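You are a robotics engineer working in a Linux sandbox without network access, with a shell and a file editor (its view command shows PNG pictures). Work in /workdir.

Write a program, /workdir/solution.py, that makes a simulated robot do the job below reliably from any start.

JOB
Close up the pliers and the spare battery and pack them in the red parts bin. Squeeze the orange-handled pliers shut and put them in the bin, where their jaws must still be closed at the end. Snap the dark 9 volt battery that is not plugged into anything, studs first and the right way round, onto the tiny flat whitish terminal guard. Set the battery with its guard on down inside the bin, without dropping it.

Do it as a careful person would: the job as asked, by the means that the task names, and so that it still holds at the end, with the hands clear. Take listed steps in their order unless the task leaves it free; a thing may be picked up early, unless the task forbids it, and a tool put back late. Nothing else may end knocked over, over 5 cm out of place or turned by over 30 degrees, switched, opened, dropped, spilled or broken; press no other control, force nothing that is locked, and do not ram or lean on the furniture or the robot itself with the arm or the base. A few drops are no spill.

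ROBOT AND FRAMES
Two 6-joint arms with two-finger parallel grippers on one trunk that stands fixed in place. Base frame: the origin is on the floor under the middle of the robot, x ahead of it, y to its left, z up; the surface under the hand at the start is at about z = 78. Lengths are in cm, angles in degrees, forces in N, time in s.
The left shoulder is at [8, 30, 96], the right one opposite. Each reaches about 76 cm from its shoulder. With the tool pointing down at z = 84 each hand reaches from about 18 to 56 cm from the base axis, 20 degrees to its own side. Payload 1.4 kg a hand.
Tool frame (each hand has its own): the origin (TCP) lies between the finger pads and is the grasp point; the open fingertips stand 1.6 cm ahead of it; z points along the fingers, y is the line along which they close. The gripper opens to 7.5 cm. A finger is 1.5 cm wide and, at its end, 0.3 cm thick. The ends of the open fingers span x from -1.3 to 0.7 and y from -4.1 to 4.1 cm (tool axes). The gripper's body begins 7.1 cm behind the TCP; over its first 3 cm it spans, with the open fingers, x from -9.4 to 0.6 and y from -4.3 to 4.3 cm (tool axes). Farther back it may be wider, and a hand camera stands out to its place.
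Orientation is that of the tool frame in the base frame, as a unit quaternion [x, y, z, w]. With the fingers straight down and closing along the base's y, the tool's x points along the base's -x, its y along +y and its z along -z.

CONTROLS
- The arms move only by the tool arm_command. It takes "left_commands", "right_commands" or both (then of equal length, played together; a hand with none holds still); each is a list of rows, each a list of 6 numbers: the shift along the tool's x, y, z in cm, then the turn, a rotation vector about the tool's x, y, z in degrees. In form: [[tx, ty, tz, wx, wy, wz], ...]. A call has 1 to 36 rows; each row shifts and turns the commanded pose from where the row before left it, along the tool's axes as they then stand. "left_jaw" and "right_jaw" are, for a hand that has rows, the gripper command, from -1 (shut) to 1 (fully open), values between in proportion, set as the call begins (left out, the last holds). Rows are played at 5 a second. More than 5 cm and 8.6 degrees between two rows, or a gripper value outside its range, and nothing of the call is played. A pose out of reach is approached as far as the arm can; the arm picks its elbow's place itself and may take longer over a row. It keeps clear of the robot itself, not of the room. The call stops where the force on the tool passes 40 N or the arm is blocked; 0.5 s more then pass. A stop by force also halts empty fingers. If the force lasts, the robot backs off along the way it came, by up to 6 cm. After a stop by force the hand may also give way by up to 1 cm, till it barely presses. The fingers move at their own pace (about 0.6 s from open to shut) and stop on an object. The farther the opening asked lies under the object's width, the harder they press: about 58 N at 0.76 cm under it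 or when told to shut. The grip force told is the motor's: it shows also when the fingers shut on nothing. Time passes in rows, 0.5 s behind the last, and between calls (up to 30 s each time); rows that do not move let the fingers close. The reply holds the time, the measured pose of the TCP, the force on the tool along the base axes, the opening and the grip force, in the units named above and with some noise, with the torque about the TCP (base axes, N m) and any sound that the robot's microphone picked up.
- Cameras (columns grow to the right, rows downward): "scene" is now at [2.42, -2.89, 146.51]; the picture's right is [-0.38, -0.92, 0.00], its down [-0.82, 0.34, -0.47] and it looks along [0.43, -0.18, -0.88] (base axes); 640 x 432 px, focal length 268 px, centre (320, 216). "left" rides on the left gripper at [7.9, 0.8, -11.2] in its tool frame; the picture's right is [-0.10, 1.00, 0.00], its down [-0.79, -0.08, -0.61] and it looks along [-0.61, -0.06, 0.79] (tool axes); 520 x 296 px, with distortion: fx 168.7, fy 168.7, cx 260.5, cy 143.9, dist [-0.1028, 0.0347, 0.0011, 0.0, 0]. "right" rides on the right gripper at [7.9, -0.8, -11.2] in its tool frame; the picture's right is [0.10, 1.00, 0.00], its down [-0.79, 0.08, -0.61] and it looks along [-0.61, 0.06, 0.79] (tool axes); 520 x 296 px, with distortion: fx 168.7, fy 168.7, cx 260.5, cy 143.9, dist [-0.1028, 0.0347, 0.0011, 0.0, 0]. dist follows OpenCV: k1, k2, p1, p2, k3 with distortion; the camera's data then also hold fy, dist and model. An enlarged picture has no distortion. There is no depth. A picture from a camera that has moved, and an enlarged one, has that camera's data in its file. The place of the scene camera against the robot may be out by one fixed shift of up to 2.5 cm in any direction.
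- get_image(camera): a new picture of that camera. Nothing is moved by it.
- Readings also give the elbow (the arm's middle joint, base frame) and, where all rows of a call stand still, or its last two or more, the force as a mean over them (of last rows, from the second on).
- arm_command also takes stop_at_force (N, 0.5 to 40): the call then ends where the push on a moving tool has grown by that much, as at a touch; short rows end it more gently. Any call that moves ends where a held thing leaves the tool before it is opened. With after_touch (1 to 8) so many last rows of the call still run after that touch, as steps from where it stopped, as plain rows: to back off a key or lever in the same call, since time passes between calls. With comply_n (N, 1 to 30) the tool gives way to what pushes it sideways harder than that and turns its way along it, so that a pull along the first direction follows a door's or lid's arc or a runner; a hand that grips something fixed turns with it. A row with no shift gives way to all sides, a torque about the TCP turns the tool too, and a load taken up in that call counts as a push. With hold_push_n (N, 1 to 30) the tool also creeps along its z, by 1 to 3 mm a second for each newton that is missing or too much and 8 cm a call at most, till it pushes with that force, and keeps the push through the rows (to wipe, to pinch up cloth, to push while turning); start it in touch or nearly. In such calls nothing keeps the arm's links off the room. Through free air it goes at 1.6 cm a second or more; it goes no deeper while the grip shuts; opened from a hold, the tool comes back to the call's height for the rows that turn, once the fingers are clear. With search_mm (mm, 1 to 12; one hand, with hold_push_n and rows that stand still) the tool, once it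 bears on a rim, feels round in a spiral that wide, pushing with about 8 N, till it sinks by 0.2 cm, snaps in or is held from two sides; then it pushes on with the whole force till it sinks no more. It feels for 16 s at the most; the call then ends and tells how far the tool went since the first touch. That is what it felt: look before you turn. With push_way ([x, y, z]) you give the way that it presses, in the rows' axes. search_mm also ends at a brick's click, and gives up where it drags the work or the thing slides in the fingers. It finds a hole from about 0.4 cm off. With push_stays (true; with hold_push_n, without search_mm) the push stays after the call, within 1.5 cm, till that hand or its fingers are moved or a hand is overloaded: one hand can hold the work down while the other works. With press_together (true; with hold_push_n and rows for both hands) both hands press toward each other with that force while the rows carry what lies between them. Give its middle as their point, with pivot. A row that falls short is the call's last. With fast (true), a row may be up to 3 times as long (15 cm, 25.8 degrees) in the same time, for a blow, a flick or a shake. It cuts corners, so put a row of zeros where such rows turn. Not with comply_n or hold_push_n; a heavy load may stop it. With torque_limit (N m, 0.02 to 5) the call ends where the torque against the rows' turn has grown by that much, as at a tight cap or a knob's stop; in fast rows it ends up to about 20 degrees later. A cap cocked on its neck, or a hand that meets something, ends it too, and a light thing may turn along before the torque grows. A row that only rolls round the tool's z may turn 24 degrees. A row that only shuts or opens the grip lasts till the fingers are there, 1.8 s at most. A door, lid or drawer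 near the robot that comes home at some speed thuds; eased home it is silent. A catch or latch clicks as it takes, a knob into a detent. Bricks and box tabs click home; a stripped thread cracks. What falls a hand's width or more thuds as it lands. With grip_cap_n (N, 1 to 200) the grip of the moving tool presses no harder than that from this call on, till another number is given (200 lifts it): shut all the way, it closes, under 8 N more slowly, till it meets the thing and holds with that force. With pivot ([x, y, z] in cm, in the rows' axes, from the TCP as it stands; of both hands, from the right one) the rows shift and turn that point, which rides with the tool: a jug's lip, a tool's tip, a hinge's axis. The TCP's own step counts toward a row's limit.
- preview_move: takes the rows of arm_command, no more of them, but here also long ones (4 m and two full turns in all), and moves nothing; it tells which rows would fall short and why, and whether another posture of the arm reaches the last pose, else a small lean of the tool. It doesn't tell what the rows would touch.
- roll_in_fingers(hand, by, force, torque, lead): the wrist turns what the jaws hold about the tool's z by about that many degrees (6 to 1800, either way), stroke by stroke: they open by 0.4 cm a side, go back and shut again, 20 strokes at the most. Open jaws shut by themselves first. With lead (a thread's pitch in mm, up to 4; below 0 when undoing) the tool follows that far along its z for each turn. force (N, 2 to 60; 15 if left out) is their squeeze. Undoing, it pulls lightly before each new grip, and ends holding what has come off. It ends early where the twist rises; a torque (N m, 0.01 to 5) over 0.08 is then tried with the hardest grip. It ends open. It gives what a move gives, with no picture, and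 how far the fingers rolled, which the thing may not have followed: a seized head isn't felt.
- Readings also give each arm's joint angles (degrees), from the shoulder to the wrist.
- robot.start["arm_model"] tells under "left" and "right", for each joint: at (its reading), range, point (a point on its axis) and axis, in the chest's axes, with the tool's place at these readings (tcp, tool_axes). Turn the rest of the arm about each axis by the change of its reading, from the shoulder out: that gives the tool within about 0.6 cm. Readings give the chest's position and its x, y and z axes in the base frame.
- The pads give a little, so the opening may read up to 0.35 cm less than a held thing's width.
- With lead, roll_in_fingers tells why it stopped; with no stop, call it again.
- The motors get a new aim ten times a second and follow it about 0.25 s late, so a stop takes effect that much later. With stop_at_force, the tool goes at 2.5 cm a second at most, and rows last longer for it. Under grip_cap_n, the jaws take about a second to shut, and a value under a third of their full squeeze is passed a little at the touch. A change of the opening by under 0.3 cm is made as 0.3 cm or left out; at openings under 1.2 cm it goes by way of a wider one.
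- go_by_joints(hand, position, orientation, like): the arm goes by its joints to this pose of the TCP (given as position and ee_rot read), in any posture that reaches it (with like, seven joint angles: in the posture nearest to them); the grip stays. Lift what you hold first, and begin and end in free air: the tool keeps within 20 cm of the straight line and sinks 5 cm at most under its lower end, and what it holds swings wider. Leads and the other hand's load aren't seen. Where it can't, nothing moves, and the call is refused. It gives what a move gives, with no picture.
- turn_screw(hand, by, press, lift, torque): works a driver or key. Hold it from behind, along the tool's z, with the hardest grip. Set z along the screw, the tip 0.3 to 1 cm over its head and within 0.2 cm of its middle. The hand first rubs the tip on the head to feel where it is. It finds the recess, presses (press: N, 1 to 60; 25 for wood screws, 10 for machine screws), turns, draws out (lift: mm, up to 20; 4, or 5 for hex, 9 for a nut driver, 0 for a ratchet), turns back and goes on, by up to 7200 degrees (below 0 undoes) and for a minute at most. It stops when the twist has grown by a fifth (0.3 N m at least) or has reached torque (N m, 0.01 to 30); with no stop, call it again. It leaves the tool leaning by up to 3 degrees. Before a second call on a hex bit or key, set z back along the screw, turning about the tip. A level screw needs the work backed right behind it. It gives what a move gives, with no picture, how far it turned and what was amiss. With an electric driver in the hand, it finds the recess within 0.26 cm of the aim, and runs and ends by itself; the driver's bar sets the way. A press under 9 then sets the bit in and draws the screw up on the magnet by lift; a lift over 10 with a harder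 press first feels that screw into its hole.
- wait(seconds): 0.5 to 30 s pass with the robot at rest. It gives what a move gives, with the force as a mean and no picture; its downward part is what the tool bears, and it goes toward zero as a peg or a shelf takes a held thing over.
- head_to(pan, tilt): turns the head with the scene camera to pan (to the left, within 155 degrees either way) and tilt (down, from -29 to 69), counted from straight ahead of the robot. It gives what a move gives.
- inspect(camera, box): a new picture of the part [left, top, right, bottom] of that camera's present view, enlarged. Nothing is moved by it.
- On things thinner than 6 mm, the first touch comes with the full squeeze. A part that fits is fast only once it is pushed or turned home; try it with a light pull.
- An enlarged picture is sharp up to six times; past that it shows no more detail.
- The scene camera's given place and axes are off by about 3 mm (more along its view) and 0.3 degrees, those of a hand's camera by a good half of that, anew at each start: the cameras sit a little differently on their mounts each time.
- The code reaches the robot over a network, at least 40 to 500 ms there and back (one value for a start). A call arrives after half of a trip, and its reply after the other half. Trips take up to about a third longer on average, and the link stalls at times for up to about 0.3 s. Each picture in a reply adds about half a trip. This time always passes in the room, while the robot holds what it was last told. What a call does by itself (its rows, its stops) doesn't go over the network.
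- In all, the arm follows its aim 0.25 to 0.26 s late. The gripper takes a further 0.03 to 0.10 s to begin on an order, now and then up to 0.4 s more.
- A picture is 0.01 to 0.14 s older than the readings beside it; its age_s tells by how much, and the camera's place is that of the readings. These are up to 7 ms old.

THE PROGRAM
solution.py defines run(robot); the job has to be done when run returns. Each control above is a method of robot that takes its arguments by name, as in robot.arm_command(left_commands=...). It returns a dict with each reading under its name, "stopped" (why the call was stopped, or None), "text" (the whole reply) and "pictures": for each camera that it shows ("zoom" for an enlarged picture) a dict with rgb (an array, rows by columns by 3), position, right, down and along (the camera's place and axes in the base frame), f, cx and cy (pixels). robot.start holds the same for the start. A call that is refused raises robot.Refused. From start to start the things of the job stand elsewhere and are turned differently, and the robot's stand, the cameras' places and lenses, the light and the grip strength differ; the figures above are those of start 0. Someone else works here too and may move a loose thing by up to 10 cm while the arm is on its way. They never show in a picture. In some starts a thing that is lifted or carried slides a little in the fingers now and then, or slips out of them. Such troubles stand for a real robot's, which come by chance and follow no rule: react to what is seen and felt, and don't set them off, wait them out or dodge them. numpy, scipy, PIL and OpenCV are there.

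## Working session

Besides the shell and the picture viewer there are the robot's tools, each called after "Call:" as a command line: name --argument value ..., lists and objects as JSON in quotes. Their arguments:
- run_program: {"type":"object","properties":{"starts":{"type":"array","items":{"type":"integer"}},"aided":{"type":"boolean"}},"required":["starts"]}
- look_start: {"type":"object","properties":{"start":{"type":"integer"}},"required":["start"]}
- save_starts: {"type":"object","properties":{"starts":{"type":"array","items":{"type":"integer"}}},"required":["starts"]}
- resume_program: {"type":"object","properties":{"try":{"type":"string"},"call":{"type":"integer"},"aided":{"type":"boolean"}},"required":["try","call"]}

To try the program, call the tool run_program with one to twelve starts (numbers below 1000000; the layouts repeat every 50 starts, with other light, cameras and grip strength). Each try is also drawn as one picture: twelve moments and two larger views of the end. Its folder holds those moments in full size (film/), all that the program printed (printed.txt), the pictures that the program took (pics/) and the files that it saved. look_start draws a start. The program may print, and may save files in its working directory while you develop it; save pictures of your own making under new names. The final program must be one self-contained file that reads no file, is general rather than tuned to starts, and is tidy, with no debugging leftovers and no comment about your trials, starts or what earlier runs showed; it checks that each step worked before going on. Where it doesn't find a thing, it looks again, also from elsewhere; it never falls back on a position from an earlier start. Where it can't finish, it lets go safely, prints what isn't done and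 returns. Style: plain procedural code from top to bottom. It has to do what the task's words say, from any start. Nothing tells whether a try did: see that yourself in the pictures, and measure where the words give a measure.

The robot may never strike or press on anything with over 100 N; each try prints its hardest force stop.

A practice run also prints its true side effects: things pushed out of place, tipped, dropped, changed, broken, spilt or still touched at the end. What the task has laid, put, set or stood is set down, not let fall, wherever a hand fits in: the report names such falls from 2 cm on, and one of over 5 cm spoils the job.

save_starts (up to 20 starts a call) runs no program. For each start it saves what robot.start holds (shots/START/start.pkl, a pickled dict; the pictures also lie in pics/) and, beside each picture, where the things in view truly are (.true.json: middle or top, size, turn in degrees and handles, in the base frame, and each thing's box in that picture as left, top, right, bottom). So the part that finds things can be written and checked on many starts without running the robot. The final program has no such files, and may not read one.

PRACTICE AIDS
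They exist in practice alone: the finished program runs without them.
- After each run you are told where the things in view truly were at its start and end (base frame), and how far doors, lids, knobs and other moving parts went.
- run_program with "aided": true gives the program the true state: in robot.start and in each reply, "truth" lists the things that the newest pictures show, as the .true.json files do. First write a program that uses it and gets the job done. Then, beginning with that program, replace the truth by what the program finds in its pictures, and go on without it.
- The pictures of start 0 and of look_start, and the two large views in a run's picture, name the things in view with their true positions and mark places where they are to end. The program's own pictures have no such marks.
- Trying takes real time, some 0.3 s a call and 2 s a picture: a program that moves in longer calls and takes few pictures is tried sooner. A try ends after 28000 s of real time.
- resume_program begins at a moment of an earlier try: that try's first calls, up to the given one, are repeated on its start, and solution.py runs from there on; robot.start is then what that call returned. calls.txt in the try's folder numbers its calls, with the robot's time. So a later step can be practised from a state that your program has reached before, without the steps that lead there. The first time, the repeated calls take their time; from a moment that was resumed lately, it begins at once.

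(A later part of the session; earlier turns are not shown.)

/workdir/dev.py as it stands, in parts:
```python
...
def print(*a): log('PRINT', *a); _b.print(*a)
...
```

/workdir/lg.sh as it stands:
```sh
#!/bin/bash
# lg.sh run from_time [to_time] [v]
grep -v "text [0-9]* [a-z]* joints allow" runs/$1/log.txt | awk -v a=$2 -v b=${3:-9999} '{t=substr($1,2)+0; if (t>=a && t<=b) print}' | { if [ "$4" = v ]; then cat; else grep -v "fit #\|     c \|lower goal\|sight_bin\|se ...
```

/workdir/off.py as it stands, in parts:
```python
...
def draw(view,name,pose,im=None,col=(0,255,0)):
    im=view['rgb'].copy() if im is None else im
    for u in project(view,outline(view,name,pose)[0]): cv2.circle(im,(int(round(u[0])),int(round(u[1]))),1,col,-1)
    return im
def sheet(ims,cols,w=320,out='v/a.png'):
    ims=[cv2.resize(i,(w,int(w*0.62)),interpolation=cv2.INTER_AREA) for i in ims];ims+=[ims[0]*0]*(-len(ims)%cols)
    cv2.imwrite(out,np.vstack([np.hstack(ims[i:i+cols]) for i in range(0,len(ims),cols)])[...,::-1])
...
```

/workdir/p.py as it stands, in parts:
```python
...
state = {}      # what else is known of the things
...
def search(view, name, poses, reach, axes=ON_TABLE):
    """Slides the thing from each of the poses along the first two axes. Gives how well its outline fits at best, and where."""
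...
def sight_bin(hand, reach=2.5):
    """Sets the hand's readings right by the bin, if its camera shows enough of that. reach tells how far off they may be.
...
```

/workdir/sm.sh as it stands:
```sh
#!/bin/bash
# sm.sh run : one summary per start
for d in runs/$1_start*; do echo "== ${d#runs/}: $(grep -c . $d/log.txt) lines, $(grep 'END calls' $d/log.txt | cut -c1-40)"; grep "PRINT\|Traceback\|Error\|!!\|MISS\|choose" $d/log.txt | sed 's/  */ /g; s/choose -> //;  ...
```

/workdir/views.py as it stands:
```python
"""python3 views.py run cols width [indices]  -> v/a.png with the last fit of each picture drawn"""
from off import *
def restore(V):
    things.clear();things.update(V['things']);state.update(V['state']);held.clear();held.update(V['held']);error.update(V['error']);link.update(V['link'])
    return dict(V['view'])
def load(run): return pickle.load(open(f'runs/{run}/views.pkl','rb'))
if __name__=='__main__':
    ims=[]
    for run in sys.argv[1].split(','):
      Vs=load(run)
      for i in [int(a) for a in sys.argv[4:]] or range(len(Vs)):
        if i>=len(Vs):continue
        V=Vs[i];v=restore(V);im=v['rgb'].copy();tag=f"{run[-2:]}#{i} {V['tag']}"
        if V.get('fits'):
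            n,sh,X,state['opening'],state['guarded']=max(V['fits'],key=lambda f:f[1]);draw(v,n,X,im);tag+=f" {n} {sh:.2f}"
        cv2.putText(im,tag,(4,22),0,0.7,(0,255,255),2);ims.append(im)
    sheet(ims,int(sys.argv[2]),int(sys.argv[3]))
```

```bash
cd /workdir; W=130 ./sm.sh 029 | grep -v "width"
```

```text
== 029_start0: 365 lines, [409] END calls 340 real 734 cpu 54 {'he
[263] MISS [ 0.04 -0.09] offset [0 0] drift [0. 0.]
[267] !! arm_command 234 None snap
[350] PRINT Trouble: the battery cannot be seen in the expected place.
[409] PRINT Done.
== 029_start1: 370 lines, [410] END calls 382 real 689 cpu 53 {'he
[295] MISS [ 0.04 -0.09] offset [0 0] drift [0. 0.]
[297] !! arm_command 283 None snap
[366] PRINT Trouble: the battery cannot be seen in the expected place.
[410] PRINT Done.
== 029_start12: 355 lines, [438] END calls 362 real 745 cpu 53 {'he
[246] MISS [-0.17 0.15] offset [0 0] drift [0. 0.]
[262] MISS [ 0.08 -0.08] offset [0 0] drift [-0.09 0.08]
[262] !! arm_command 230 None snap
[316] PRINT Trouble: the battery cannot be seen in the expected place.
[408] PRINT Trouble: the battery cannot be seen in the expected place.
[438] PRINT Done.
== 029_start14: 505 lines, [666] END calls 492 real 1057 cpu 80 {'h
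[354] MISS [-0.18 0.25] offset [0 0] drift [0. 0.]
[365] MISS [ 0.04 -0.07] offset [0 0] drift [-0.09 0.13]
[367] !! arm_command 294 None snap
[542] PRINT Trouble: the battery cannot be seen in the expected place.
[666] PRINT Done.
== 029_start22: 462 lines, [581] END calls 462 real 1037 cpu 74 {'h
[363] MISS [ 0.08 -0.05] offset [0 0] drift [0. 0.]
[366] !! arm_command 303 None snap
[532] PRINT Trouble: the battery cannot be seen in the expected place.
[581] PRINT Done.
== 029_start31: 550 lines, [767] END calls 550 real 1242 cpu 90 {'h
[406] PRINT Trouble: the battery cannot be seen in the expected place.
[615] MISS [ 0.04 -0. ] offset [0 0] drift [0. 0.]
[620] !! arm_command 452 None snap
[704] PRINT Trouble: the battery cannot be seen in the expected place.
[767] PRINT Done.
== 029_start5: 484 lines, [527] END calls 498 real 897 cpu 85 {'he
[294] MISS [ 0.05 -0.01] offset [0 0] drift [0. 0.]
[296] !! arm_command 318 None snap
[423] PRINT Trouble: the battery cannot be seen in the expected place.
[527] PRINT Done.
== 029_start8: 534 lines, [577] END calls 473 real 950 cpu 95 {'he
[25] PRINT Trouble: the pliers cannot be seen in the expected place.
[259] MISS [-0. 0.] offset [0 0] drift [0. 0.]
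[263] !! arm_command 233 None snap
[360] PRINT Trouble: the battery cannot be seen in the expected place.
[476] PRINT Trouble: the pliers lies where the left hand has no room.
[577] PRINT Done.
```

```bash
cd /workdir && for s in 0 1 12 14 22 31 5 8; do echo == $s; grep -B3 "PRINT Trouble: the" runs/029_start$s/log.txt | grep "fit #\|PRINT" | sed 's/  */ /g' | cut -c1-110; done
```

```text
== 0
[350] fit #71 left battery 0.00 moved [0. 0. 0.] [-0. -0. 0.]
[350] PRINT Trouble: the battery cannot be seen in the expected place.
== 1
[366] fit #70 left battery 0.00 moved [0. 0. 0.] [0. 0. 0.]
[366] PRINT Trouble: the battery cannot be seen in the expected place.
== 12
[316] fit #63 left battery 0.54 moved [ 0.08 0.03 -0.04] [-0.05 0. -1.51]
[316] PRINT Trouble: the battery cannot be seen in the expected place.
[408] fit #77 right battery 0.00 moved [0. 0. 0.] [-0. 0. 0.]
[408] PRINT Trouble: the battery cannot be seen in the expected place.
== 14
[542] fit #84 right battery 0.00 moved [0. 0. 0.] [-0. -0. -0.]
[542] PRINT Trouble: the battery cannot be seen in the expected place.
== 22
[532] fit #88 right battery 0.00 moved [0. 0. 0.] [ 0. -0. -0.]
[532] PRINT Trouble: the battery cannot be seen in the expected place.
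== 31
[406] fit #55 left battery 0.32 moved [ 0.34 0.18 -0.11] [-0.01 0. 2.44]
[406] PRINT Trouble: the battery cannot be seen in the expected place.
[704] fit #106 left battery 0.00 moved [0. 0. 0.] [ 0. 0. -0.]
[704] PRINT Trouble: the battery cannot be seen in the expected place.
== 5
[423] fit #75 right battery 0.00 moved [0. 0. 0.] [ 0. -0. 0.]
[423] PRINT Trouble: the battery cannot be seen in the expected place.
== 8
[25] fit #10 right pliers 0.15 moved [-0.01 -0.11 0.01] [ 0. 0. -1.44]
[25] fit #10 right pliers 0.16 moved [-0.01 0.01 0.01] [ 0. 0. -1.29]
[25] fit #10 right pliers 0.17 moved [-0. 0.01 -0.02] [ 0. 0. -0.08]
[25] PRINT Trouble: the pliers cannot be seen in the expected place.
[360] fit #80 left battery 0.00 moved [0. 0. 0.] [ 0. 0. -0.]
[360] PRINT Trouble: the battery cannot be seen in the expected place.
[476] fit #112 left pliers 0.57 moved [ 0. -0.01 -0.02] [ 0. -0. -1.3]
[476] fit #112 left pliers 0.51 moved [ 0.01 -0.09 -0.1 ] [ 0. -0. -1.65]
[476] PRINT Trouble: the pliers lies where the left hand has no room.
```

```bash
cd /workdir && cat > pick.py <<'EOF'
"""python3 pick.py cols width run:idx ... -> v/a.png"""
from views import *
ims=[];C={}
for a in sys.argv[3:]:
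    run,i=a.split(':');i=int(i);run=run.replace('_','_start')
    Vs=C.setdefault(run,None) or load(run);C[run]=Vs
    V=Vs[i];v=restore(V);im=v['rgb'].copy();tag=f"{a} {V['tag']}"
    if V.get('fits'):
        n,sh,X,state['opening'],state['guarded']=max(V['fits'],key=lambda f:f[1]);draw(v,n,X,im);tag+=f" {n} {sh:.2f}"
    cv2.putText(im,tag,(4,22),0,0.7,(0,255,255),2);ims.append(im)
sheet(ims,int(sys.argv[1]),int(sys.argv[2]))
EOF
python3 pick.py 3 480 029_0:71 029_1:70 029_12:63 029_12:77 029_14:84 029_22:88 029_31:55 029_31:106 029_8:80; W=200 ./lg.sh 029_start8 355 600 | grep -v route
```

```text
[360] PRINT Trouble: the battery cannot be seen in the expected place.
[374] find -> bin [55. -1.86 78. ] y-4.1 t0.0 open 0 head -0.71 TRUE [54.3, -3.3, 84.2] y-4.0 t0
[374] find -> pliers None open 0 head -0.71 TRUE [56.4, -3.6, 79.3] y-94.0 t0 pivot [54.8, -7.8, 79.3] open 0.0
[374] find -> battery None open 0 head -0.71 TRUE [50.5, 1.7, 81.1] y-94.0 t0
[390] look_out -> right [ 51.63 -13.32 97.34] shown 106
[390] find -> pliers None open 0 head -0.71 TRUE [56.4, -3.6, 79.3] y-94.0 t0 pivot [54.8, -7.8, 79.3] open 0.0
[390] find -> battery [51.53 3.42 78.8 ] y-96.9 t0.0 open 0 head -0.71 TRUE [50.5, 1.7, 81.1] y-94.0 t0
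[413] look_out -> right [54.12 -5.59 95.56] shown 46
[413] find -> pliers [55.63 -5.93 78.4 ] y-89.0 t0.0 open 12 head -0.71 TRUE [56.4, -3.6, 79.3] y-94.0 t0 pivot [54.8, -7.8, 79.3] open 0.0
[476] look -> left pliers [55.63 -5.93 78.4 ] y-89.0 t0.0 err [ 0.96 2.24 -1.06] [3.17 1.48 7.19] TRUE [56.4, -3.6, 79.3] y-94.0 t0 pivot [54.8, -7.8, 79.3] open 0.0
[476] PRINT Trouble: the pliers lies where the left hand has no room.
[499] find -> bin [55. -1.86 78. ] y-4.1 t0.0 open 6 head -0.71 TRUE [54.3, -3.3, 84.2] y-4.0 t0
[499] find -> pliers None open 6 head -0.71 TRUE [56.4, -3.6, 79.3] y-94.0 t0 pivot [54.8, -7.8, 79.3] open 0.0
[499] find -> battery None open 6 head -0.71 TRUE [50.5, 1.7, 81.1] y-94.0 t0
[514] look_out -> right [ 56.26 -19.34 92.17] shown 102
[514] find -> pliers None open 6 head -0.71 TRUE [56.4, -3.6, 79.3] y-94.0 t0 pivot [54.8, -7.8, 79.3] open 0.0
[514] find -> battery None open 6 head -0.71 TRUE [50.5, 1.7, 81.1] y-94.0 t0
[533] look_out -> right [ 53.32 -21.04 92.21] shown 108
[533] find -> pliers None open 6 head -0.71 TRUE [56.4, -3.6, 79.3] y-94.0 t0 pivot [54.8, -7.8, 79.3] open 0.0
[533] find -> battery [51.18 3.18 78.8 ] y-91.1 t0.0 open 6 head -0.71 TRUE [50.5, 1.7, 81.1] y-94.0 t0
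[555] look_out -> left [57.72 23.77 92.34] shown 96
[555] find -> pliers None open 6 head -0.71 TRUE [56.4, -3.6, 79.3] y-94.0 t0 pivot [54.8, -7.8, 79.3] open 0.0
[568] look_out -> right [ 50.11 -17.3 93.27] shown 131
[568] find -> pliers [55.67 -6.07 78.4 ] y-95.0 t0.0 open 0 head -0.71 TRUE [56.4, -3.6, 79.3] y-94.0 t0 pivot [54.8, -7.8, 79.3] open 0.0
[577] PRINT Done.
[577] END calls 473 real 950 cpu 95 {'head_to': (1, 1.36), 'get_image': (1, 0.71), 'arm_command': (317, 2.11), 'inspect': (141, 1.1), 'wait': (13, 1.83)}
[577] truth bin [54.3, -3.3, 84.2] y-4.0 t0
[577] truth battery [50.5, 1.7, 81.1] y-94.0 t0
[577] truth guard [50.5, 1.7, 78.7] y-95.0 t0
[577] truth pliers [56.4, -3.6, 79.3] y-94.0 t0 pivot [54.8, -7.8, 79.3] open 0.0
```

View /workdir/v/a.png

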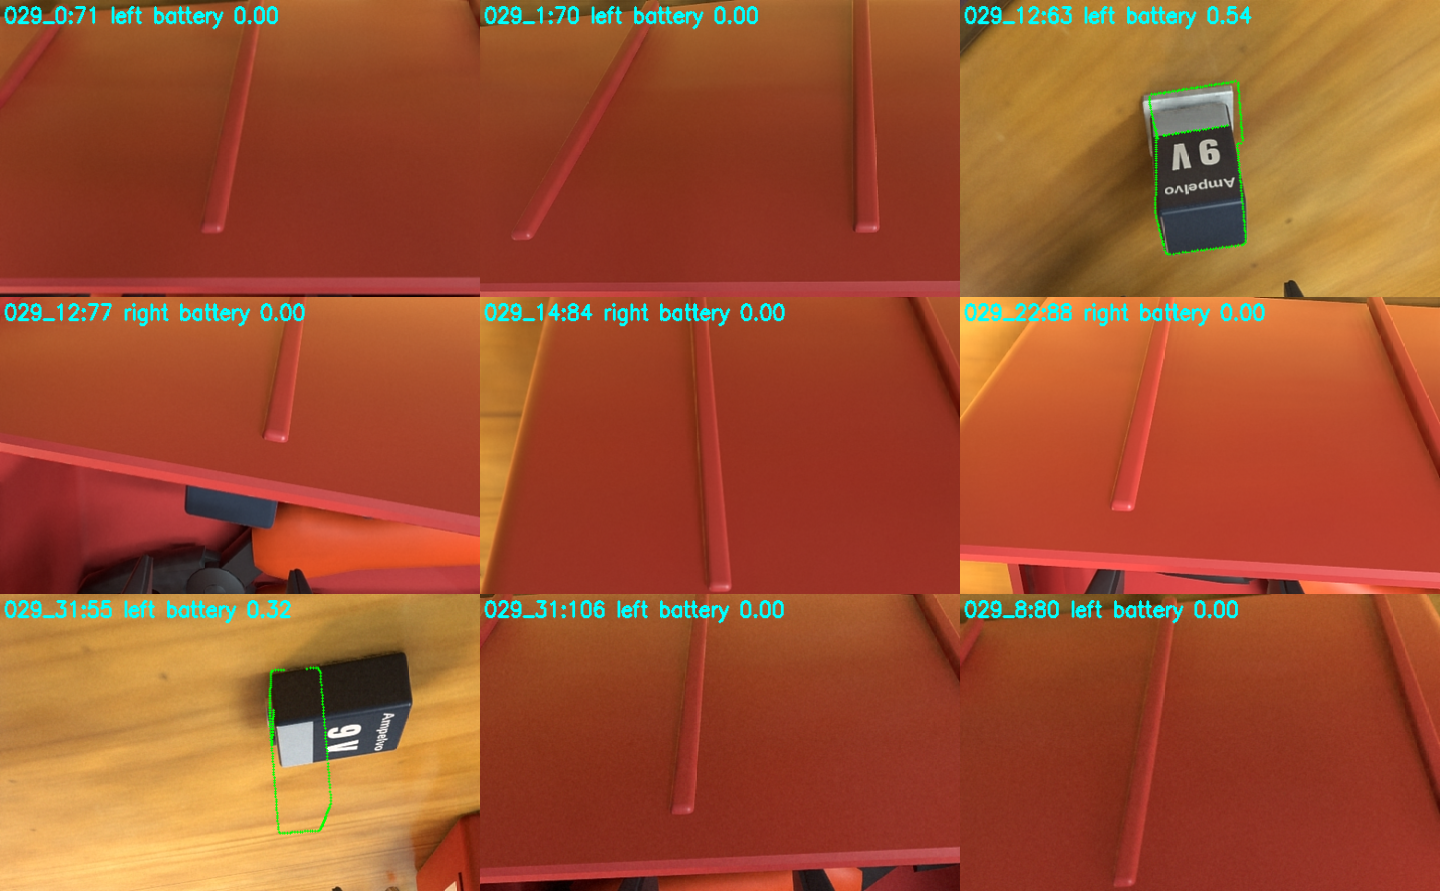

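```bash
cd /workdir && W=150 ./lg.sh 029_start8 374 600 v | grep "fit #.*pliers" | awk '{print $3, $6}' | tr '\n' ' '; echo; python3 - <<'EOF'
from views import *
for run in ['029_start8','029_start14','029_start5']:
    Vs=load(run)
    print(run,[(i,V['tag'],round(max(f[1] for f in V['fits']),2)) for i,V in enumerate(Vs) if V.get('fits') and V['fits'][0][0]=='pliers' and V['tag']!='scene' and V['state']['guarded']])
EOF
W=190 ./lg.sh 029_start31 330 520 | grep -v "route" | head -40; W=190 ./lg.sh 029_start12 268 330 v | grep -v "route\|  c \| c \[" | head -30
```

```text
#92 0.36 #92 0.35 #92 0.47 #92 0.39 #92 0.38 #92 0.42 #92 0.51 #92 0.52 #92 0.47 #92 0.36 #92 0.33 #93 0.37 #93 0.37 #93 0.58 #93 0.38 #93 0.41 #93 0.44 #93 0.53 #93 0.52 #93 0.58 #93 0.33 #93 0.29 #97 0.43 #97 0.33 #97 0.27 #97 0.25 #97 0.29 #97 0.22 #97 0.38 #97 0.37 #97 0.43 #98 0.39 #98 0.28 #98 0.63 #98 0.35 #98 0.32 #98 0.27 #98 0.62 #98 0.63 #98 0.63 #98 0.39 #98 0.32 #112 0.64 #112 0.73 #112 0.68 #112 0.63 #112 0.57 #112 0.51 #124 0.18 #124 0.26 #124 0.32 #124 0.20 #124 0.35 #124 0.27 #124 0.36 #124 0.30 #124 0.33 #131 0.57 #131 0.55 #131 0.46 #131 0.49 #131 0.31 #131 0.53 #131 0.53 #131 0.39 #131 0.42 #132 0.58 #132 0.26 #132 0.51 #132 0.48 #132 0.33 #132 0.60 #132 0.58 #132 0.44 #132 0.50 #133 0.23 #133 0.15 #133 0.25 #133 0.19 #133 0.32 #133 0.34 #133 0.36 #133 0.37 #133 0.30 #139 0.37 #139 0.48 #139 0.52 #139 0.32 #139 0.92 #139 0.49 #139 0.92 #139 0.81 #139 0.70 
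029_start8 [(92, 'right', np.float64(0.52)), (93, 'right', np.float64(0.58)), (97, 'right', np.float64(0.43)), (98, 'right', np.float64(0.63)), (112, 'left', np.float64(0.73)), (124, 'right', np.float64(0.36)), (131, 'right', np.float64(0.57)), (132, 'right', np.float64(0.6)), (133, 'right', np.float64(0.37)), (139, 'right', np.float64(0.92))]
029_start14 [(94, 'right', np.float64(0.44)), (98, 'right', np.float64(0.67)), (99, 'right', np.float64(0.52)), (104, 'right', np.float64(0.48)), (105, 'right', np.float64(0.47))]
029_start5 [(86, 'left', np.float64(0.21)), (89, 'left', np.float64(0.22)), (94, 'left', np.float64(0.33)), (97, 'left', np.float64(0.26)), (100, 'left', np.float64(0.66)), (101, 'left', np.float64(0.23))]
[334] lower -> left height -0.07 off [-0.23 0.03 -0.07] [ 0.1 1. -0.09] F [-7.1, -1.7, 1.0]
[342] check_grip -> slid 0.12 gap 1.63 in tool [ 2.72 -0.09 3.11] now [51.34 25.31 82.17] y-90.2 t0.2 TRUE [52.9, 25.0, 84.6] y-90.0 t0
[342] choose -> battery left width 1.63 grip z [ 0.77 -0. -0.64] goal [36. 9. 78.] y0.0 t0.0 final False
[367] check_grip -> slid 0.13 gap 1.63 in tool [ 2.81 -0.02 3.15] now [ 35.87 -20.06 86.11] y-19.0 t84.6 TRUE [37.5, -17.9, 86.2] y-17.0 t82
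[371] choose -> battery left width 1.63 grip z [ 0.77 -0. -0.64] goal [ 33. -12. 78.] y0.0 t0.0 final False
[380] check_grip -> slid 0.06 gap 1.63 in tool [ 2.8 -0.04 3.1 ] now [ 32.97 -12.13 82.24] y0.5 t0.3 TRUE [33.6, -12.8, 84.0] y-1.0 t2
[399] lower -> left height 0.47 off [ 0.12 -0.17 0.5 ] [-0.66 -0.62 0.23] F [-0.2, -1.9, 1.0]
[406] PRINT Trouble: the battery cannot be seen in the expected place.
[418] find -> bin [53.24 10.68 78. ] y-0.0 t0.0 open 0 head -0.71 TRUE [54.8, 10.4, 84.2] y0.0 t0
[418] find -> pliers None open 0 head -0.71 TRUE [55.0, 11.3, 79.3] y97.0 t0 pivot [55.7, 15.6, 79.3] open -0.0
[418] find -> battery [ 32.4 -11.77 78.85] y178.2 t90.0 open 0 head -0.71 TRUE [33.9, -9.7, 78.9] y-2.0 t90
[418] find -> guard [36.29 14.67 78. ] y92.8 t0.0 open 0 head -0.71 TRUE [37.8, 14.3, 78.3] y93.0 t0
[437] look_out -> right [45.9 -0.25 95.12] shown 100
[437] find -> pliers [54.36 15.55 78.4 ] y95.5 t0.0 open 0 head -0.71 TRUE [55.0, 11.3, 79.3] y97.0 t0 pivot [55.7, 15.6, 79.3] open -0.0
[450] choose -> battery left width 2.6 grip z [-0. -0.64 -0.77] goal [30. -9. 78.] y-30.0 t0.0 final False
[468] look -> left battery [ 32.4 -11.77 78.85] y178.2 t90.0 err [-1.71 0.35 0.19] [-0.91 -1.09 -0.46] TRUE [33.9, -9.7, 78.9] y-2.0 t90
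[471] look -> left battery [ 32.35 -11.75 78.85] y177.6 t90.0 err [-1.71 0.35 0.15] [-0.84 -1.02 -0.46] TRUE [33.9, -9.7, 78.9] y-2.0 t90
[481] lower -> left height -0.00 off [ 0.02 -0.04 -0. ] [-0.22 -0.29 -0.13] F [0.2, 0.4, 2.1]
[488] check_grip -> slid 0.13 gap 2.53 in tool [-2.39 -0.02 4.01] now [ 32.67 -11.99 83.16] y177.8 t89.8 TRUE [34.2, -9.9, 83.1] y-3.0 t90
[488] choose -> battery left width 2.53 grip z [ 0. -0.63 -0.78] goal [30. -9. 78.] y-30.0 t0.0 final False
[497] check_grip -> slid 0.41 gap 2.53 in tool [-2.39 -0.02 4.4 ] now [ 31.83 -12.3 83.46] y165.5 t94.2 TRUE [33.9, -10.0, 83.5] y-15.0 t98
[501] choose -> battery left width 2.53 grip z [-0. 0.59 -0.81] goal [33. 6. 78.] y-30.0 t0.0 final False
[512] check_grip -> slid 0.13 gap 2.53 in tool [-2.27 -0.02 4.35] now [33.08 5.74 81.87] y-29.8 t0.1 TRUE [34.4, 5.3, 83.6] y-28.0 t5
[268] press -> True
[273] fit #55 left battery 1.00 moved [ 0.02 0.04 -0.01] [-0.07 -0.37 -0.96]
[273] check_grip -> slid 0.07 gap 2.53 in tool [1.1 0.08 4.55] now [36.69 5.93 82.03] y-136.8 t3.8 TRUE [35.9, 6.3, 84.4] y-136.0 t4
[273] fit #56 left guard 0.12 moved [ 0.02 -0.05 0.01] [-0. -0. 1.02]
[273] fit #56 left guard 0.87 moved [-0.03 0.02 0.06] [ 0.15 0.03 -1.03]
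[273] check_guard -> True [('guard', np.float64(0.12)), ('guard', np.float64(0.87))]
[280] find -> bin [ 54.18 -12.15 78. ] y177.9 t0.0 open 0 head -0.52 TRUE [53.3, -11.4, 84.3] y178.0 t0
[280] fit #59 left bin 1.00 moved [ 2.13 -3.32 -3.2 ] [ 3.46 -0. -4.08]
[280] fit #59 left bin 1.00 moved [-0. 0. 0.] [0. 0. 0.]
[280] sight_bin -> left True err [ 0.18 -0.66 -0.55] [-0.83 2.47 -0.43]
[280] fit #60 right bin 0.91 moved [ 0.44 -0.06 0.04] [ 0.02 0. -0.08]
[280] fit #60 right bin 0.91 moved [ 0. 0. -0.] [ 0. -0. 0.]
[280] sight_bin -> right True err [ 0.19 -1.48 0.11] [-0.81 0.56 -1.57]
[280] choose -> battery left width 2.53 grip z [-0.01 0.35 -0.94] goal [33. 9. 78.4] y-120.0 t0.0 final False
[296] fit #62 left battery 1.00 moved [-0.01 -0.03 -0.01] [-0.01 -0.32 -0.45]
[296] check_grip -> slid 0.06 gap 2.53 in tool [1.1 0.06 4.57] now [33.05 8.94 82.37] y-120.4 t0.3 TRUE [33.0, 11.0, 84.6] y-119.0 t4
[297] lower goal [32.48 9.23 83.06]
[308] lower -> left height 0.09 off [ 0.22 -0.26 0.16] [-0.51 -0.55 -0.19] F [-1.6, 1.6, 2.8]
[311] set_gap -> left 4.1: 4.12 force 0.0
[316] fit #63 left battery 0.54 moved [ 0.08 0.03 -0.04] [-0.05 0. -1.51]
[316] PRINT Trouble: the battery cannot be seen in the expected place.
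[322] find -> bin [ 54.17 -12.15 78. ] y177.9 t0.0 open 0 head -0.53 TRUE [53.3, -11.4, 84.3] y178.0 t0
[322] find -> pliers [ 57.63 -17.51 78.4 ] y-75.3 t0.0 open 0 head -0.53 TRUE [56.9, -12.4, 79.3] y-74.0 t0 pivot [56.8, -16.8, 79.3] open -0.0
[322] find -> battery [34.31 10.07 78.4 ] y-121.9 t0.0 open 0 head -0.53 TRUE [33.4, 10.8, 80.7] y-120.0 t0
[322] fit #69 left bin 1.00 moved [-0.06 0.89 0.17] [ 0.46 -0.59 0.3 ]
[322] fit #69 left bin 1.00 moved [ 0. -0. -0.] [ 0. 0. -0.]
[322] sight_bin -> left True err [ 0.7 -0.87 -0.93] [-1.29 3.06 -0.73]
[322] fit #70 right bin 0.91 moved [ 0.44 -0. 0.01] [ 0.02 -0.01 0.01]
[322] fit #70 right bin 0.91 moved [0. 0. 0.] [ 0. -0. 0.]
[322] sight_bin -> right True err [ 0.17 -1.47 0.12] [-0.84 0.58 -1.58]
```

```bash
cd /workdir && python3 pick.py 3 520 029_8:92 029_8:98 029_8:112 029_8:131 029_8:139 029_14:98 029_14:104 029_5:94 029_5:100
```

```text
(no output)
```

View /workdir/v/a.png

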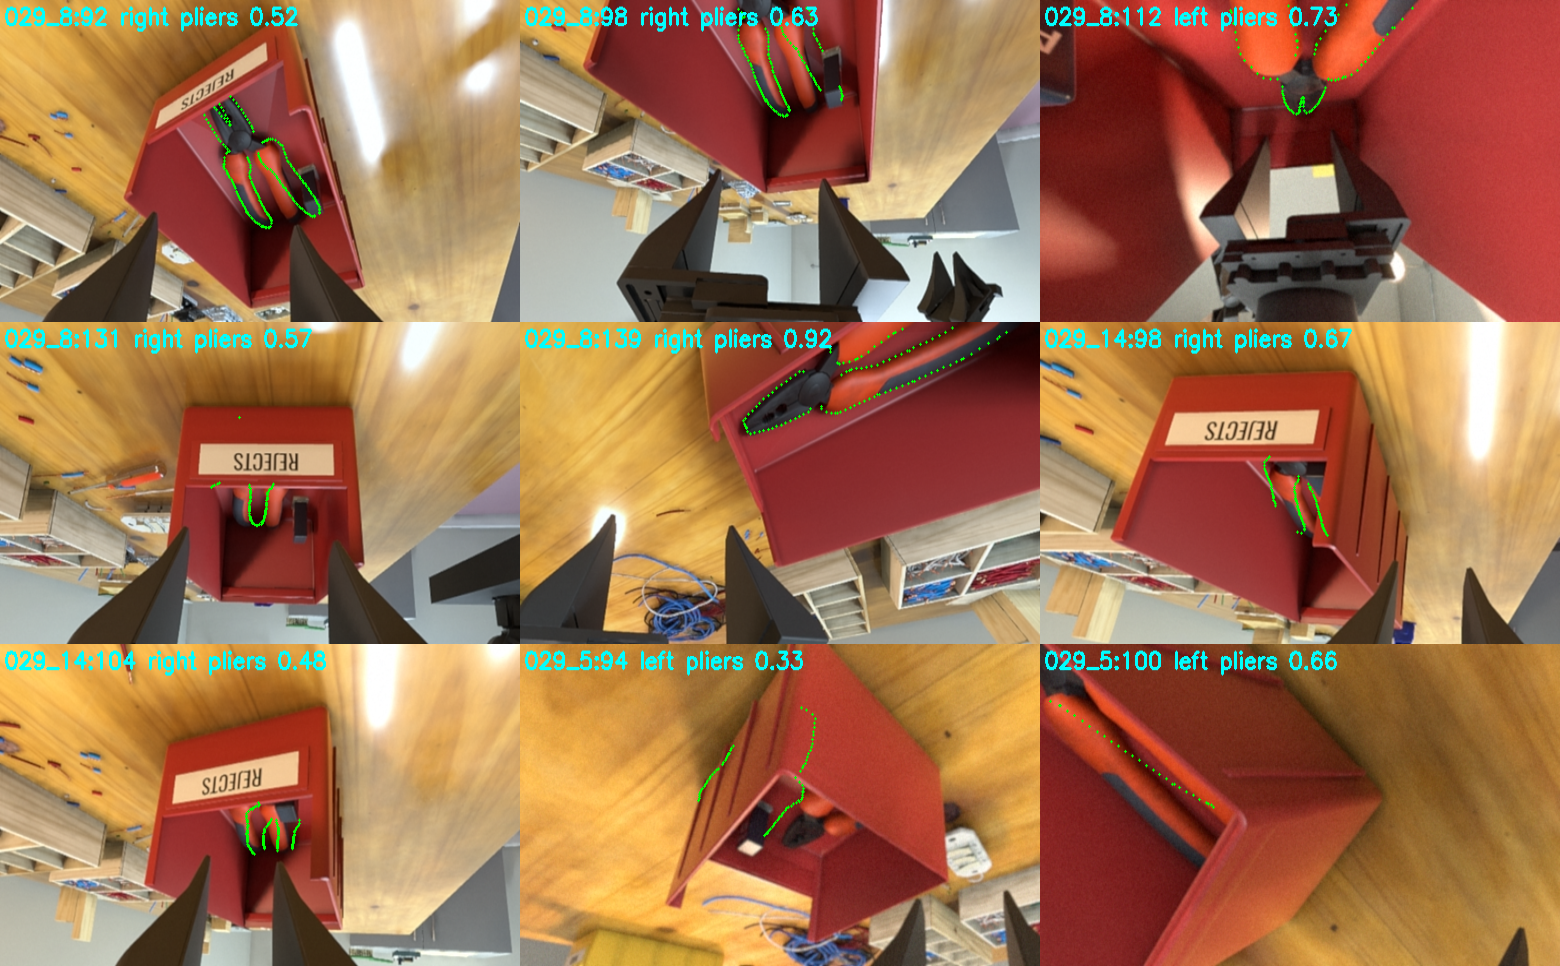

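```bash
cd /workdir && for d in runs/029_start* runs/027_start{0,14}; do echo == $d; grep -B1 "MISS" $d/log.txt | grep misfit | sed 's/  */ /g; s/F \[[^]]*\]//' | cut -c1-150; grep "check_grip\|sight_bin\|MISS" $d/log.txt | grep -B2 -m1 MISS | head -2 | sed 's/  */ /g; s/in tool \[[^]]*\]//' | cut -c1-150; done
```

```text
== runs/029_start0
[263] misfit -> h 0.00 off [ 0.04 -0.09] yaw -0.3  TRUE [35.1, 15.3, 80.9] y139.0 t1 [35.1, 15.2, 78.3] y138.0 t0
[232] check_grip -> slid 0.06 gap 2.53  now [34.12 16.25 82.56] y136.8 t0.3 TRUE [35.4, 15.5, 85.1] y136.0 t2
[232] sight_bin -> left True err [0.24 0.1 0.26] [ 4.05 -2.58 -3.7 ]
== runs/029_start1
[295] misfit -> h 0.00 off [ 0.04 -0.09] yaw 0.9  TRUE [40.9, 15.3, 80.9] y150.0 t1 [40.9, 15.3, 78.3] y151.0 t0
[276] check_grip -> slid 0.09 gap 2.54  now [38.96 15.05 82.61] y150.4 t0.3 TRUE [41.2, 15.8, 85.0] y150.0 t1
[276] sight_bin -> left True err [-1.89 -0.15 -0.5 ] [ 1.22 1.73 -0.92]
== runs/029_start12
[246] misfit -> h 0.00 off [-0.17 0.15] yaw -0.2  TRUE [36.6, 5.6, 80.9] y-139.0 t2 [36.4, 5.9, 78.3] y-140.0 t0
[262] misfit -> h 0.00 off [ 0.08 -0.08] yaw -1.3  TRUE [36.1, 6.1, 80.8] y-136.0 t3 [36.0, 6.3, 78.3] y-138.0 t0
[220] check_grip -> slid 0.09 gap 2.53  now [37.68 4.68 82.57] y-139.9 t0.2 TRUE [36.9, 6.0, 84.9] y-140.0 t3
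[220] sight_bin -> left True err [ 0.99 0.83 -0.75] [ 2.69 2.57 -0.84]
== runs/029_start14
[354] misfit -> h 0.00 off [-0.18 0.25] yaw -0.1  TRUE [38.6, 16.2, 80.9] y151.0 t1 [38.4, 16.5, 78.3] y151.0 t0
[365] misfit -> h 0.00 off [ 0.04 -0.07] yaw -0.0  TRUE [38.5, 16.7, 80.9] y152.0 t2 [38.5, 16.8, 78.3] y152.0 t0
[326] check_grip -> slid 0.06 gap 2.52  now [39.08 17.91 82.55] y149.9 t0.1 TRUE [38.7, 16.9, 85.1] y151.0 t2
[326] sight_bin -> left True err [0.46 2.88 0.03] [0.18 0.94 3.17]
== runs/029_start22
[363] misfit -> h 0.00 off [ 0.08 -0.05] yaw -0.0  TRUE [37.5, 7.5, 80.9] y-118.0 t2 [37.6, 7.5, 78.3] y-119.0 t0
[316] check_grip -> slid 0.17 gap 2.53  now [38.89 8.86 82.46] y-119.0 t0.6 TRUE [37.9, 7.8, 84.7] y-119.0 t2
[316] sight_bin -> left False err [ 1.09 1.77 -0.33] [1.71 2.76 0.67]
== runs/029_start31
[615] misfit -> h 0.00 off [ 0.04 -0. ] yaw -0.6  TRUE [38.0, 14.1, 80.9] y93.0 t2 [38.0, 14.2, 78.3] y92.0 t0
[580] check_grip -> slid 0.14 gap 2.53  now [36.07 14.74 82.53] y92.9 t0.2 TRUE [37.3, 14.3, 84.8] y94.0 t1
[580] sight_bin -> left True err [-1.91 0.02 -0.12] [-1.47 -1.08 -0.34]
== runs/029_start5
[294] misfit -> h 0.00 off [ 0.05 -0.01] yaw 0.3  TRUE [44.2, 12.6, 80.9] y-119.0 t1 [44.1, 12.7, 78.3] y-119.0 t0
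[274] check_grip -> slid 0.04 gap 2.54  now [45.05 12.29 82.65] y-120.2 t0.5 TRUE [43.1, 12.8, 85.1] y-120.0 t1
[274] sight_bin -> left True err [ 1.51 -0.81 0.32] [-0.5 -2.33 -1.06]
== runs/029_start8
[259] misfit -> h 0.00 off [-0. 0.] yaw -0.5  TRUE [36.8, 6.4, 80.9] y-52.0 t1 [36.8, 6.4, 78.3] y-52.0 t0
[232] check_grip -> slid 0.06 gap 2.52  now [37.18 7.71 82.48] y-52.0 t0.2 TRUE [36.6, 6.5, 84.8] y-53.0 t3
[232] sight_bin -> left True err [ 0.7 2.16 -0.15] [ 3.37 -0.56 0.42]
== runs/027_start0
[324] misfit -> h 0.00 off [ 0.04 -0.1 ] yaw -0.0  TRUE [35.0, 15.4, 80.9] y138.0 t1 [35.1, 15.3, 78.3] y137.0 t0
[273] check_grip -> slid 0.06 gap 2.53  now [34. 16.31 82.42] y137.6 t0.7 TRUE [35.8, 16.3, 84.9] y136.0 t2
[273] sight_bin -> left True err [-0.38 -1.08 0.31] [ 4.03 -1.97 -2.53]
== runs/027_start14
[428] misfit -> h 0.00 off [-0.12 0.16] yaw -0.1  TRUE [38.5, 16.2, 80.9] y150.0 t1 [38.3, 16.4, 78.3] y150.0 t0
[475] misfit -> h 0.00 off [-0.14 0.24] yaw -0.1  TRUE [38.1, 16.7, 80.9] y151.0 t2 [37.9, 17.0, 78.3] y151.0 t0
[522] misfit -> h 0.00 off [-0. 0.24] yaw 0.1  TRUE [37.4, 17.3, 80.9] y149.0 t1 [37.3, 17.6, 78.3] y150.0 t0
[570] misfit -> h 0.00 off [0.09 0.33] yaw -0.7  TRUE [36.9, 17.5, 80.9] y150.0 t2 [37.0, 17.9, 78.3] y150.0 t0
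[730] misfit -> h 0.00 off [-0.26 -0.26] yaw 0.2  TRUE [37.2, 18.2, 80.9] y153.0 t2 [37.0, 18.1, 78.3] y153.0 t0
[781] misfit -> h 0.00 off [-0.2 0.16] yaw -0.6  TRUE [37.0, 17.9, 80.9] y154.0 t2 [36.7, 18.0, 78.3] y154.0 t0
[852] misfit -> h 0.00 off [0.14 0.24] yaw 0.5  TRUE [36.4, 17.7, 80.9] y154.0 t1 [36.5, 17.7, 78.3] y154.0 t0
[398] check_grip -> slid 0.10 gap 2.52  now [39. 17.98 82.56] y149.1 t0.3 TRUE [38.6, 16.7, 85.1] y150.0 t2
[398] sight_bin -> left True err [ 0.27 2.74 -0. ] [-0.17 0.75 3.05]
```

```bash
cd /workdir && grep -h "check_grip" runs/029_start*/log.txt | python3 -c "
import sys,re
import numpy as np
for l in sys.stdin:
    m=re.search(r'slid (\S+) gap (\S+).*now \[(.*?)\] y(\S+) t(\S+) TRUE \[(.*?)\] y(\S+) t(\d+)',l)
    if m and float(m[1])>0.3: print(l[:6],m[1],m[2],m[3],'t',m[5],'true t',m[8])
"; grep -c "sight_bin.*False" runs/029_start*/log.txt | tr '\n' ' '
```

```text
[88] c 0.85 6.46  32.18 -18.54  81.9  t 0.2 true t 0
[92] c 0.35 6.5  42.04 -15.95  81.96 t 0.9 true t 1
[84] c 0.71 6.48  36.92 -18.13  82.04 t 1.3 true t 0
[497]  0.41 2.53  31.83 -12.3   83.46 t 94.2 true t 98
[59] c 1.02 6.49  46.45 -29.85  81.62 t 0.8 true t 1
[192]  0.45 1.89 46.86  9.   81.71 t 0.1 true t 1
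[107]  0.58 6.51  37.43 -24.71  81.92 t 0.3 true t 1
runs/029_start0/log.txt:4 runs/029_start1/log.txt:4 runs/029_start12/log.txt:6 runs/029_start14/log.txt:5 runs/029_start22/log.txt:4 runs/029_start31/log.txt:6 runs/029_start5/log.txt:4 runs/029_start8/log.txt:3 
```

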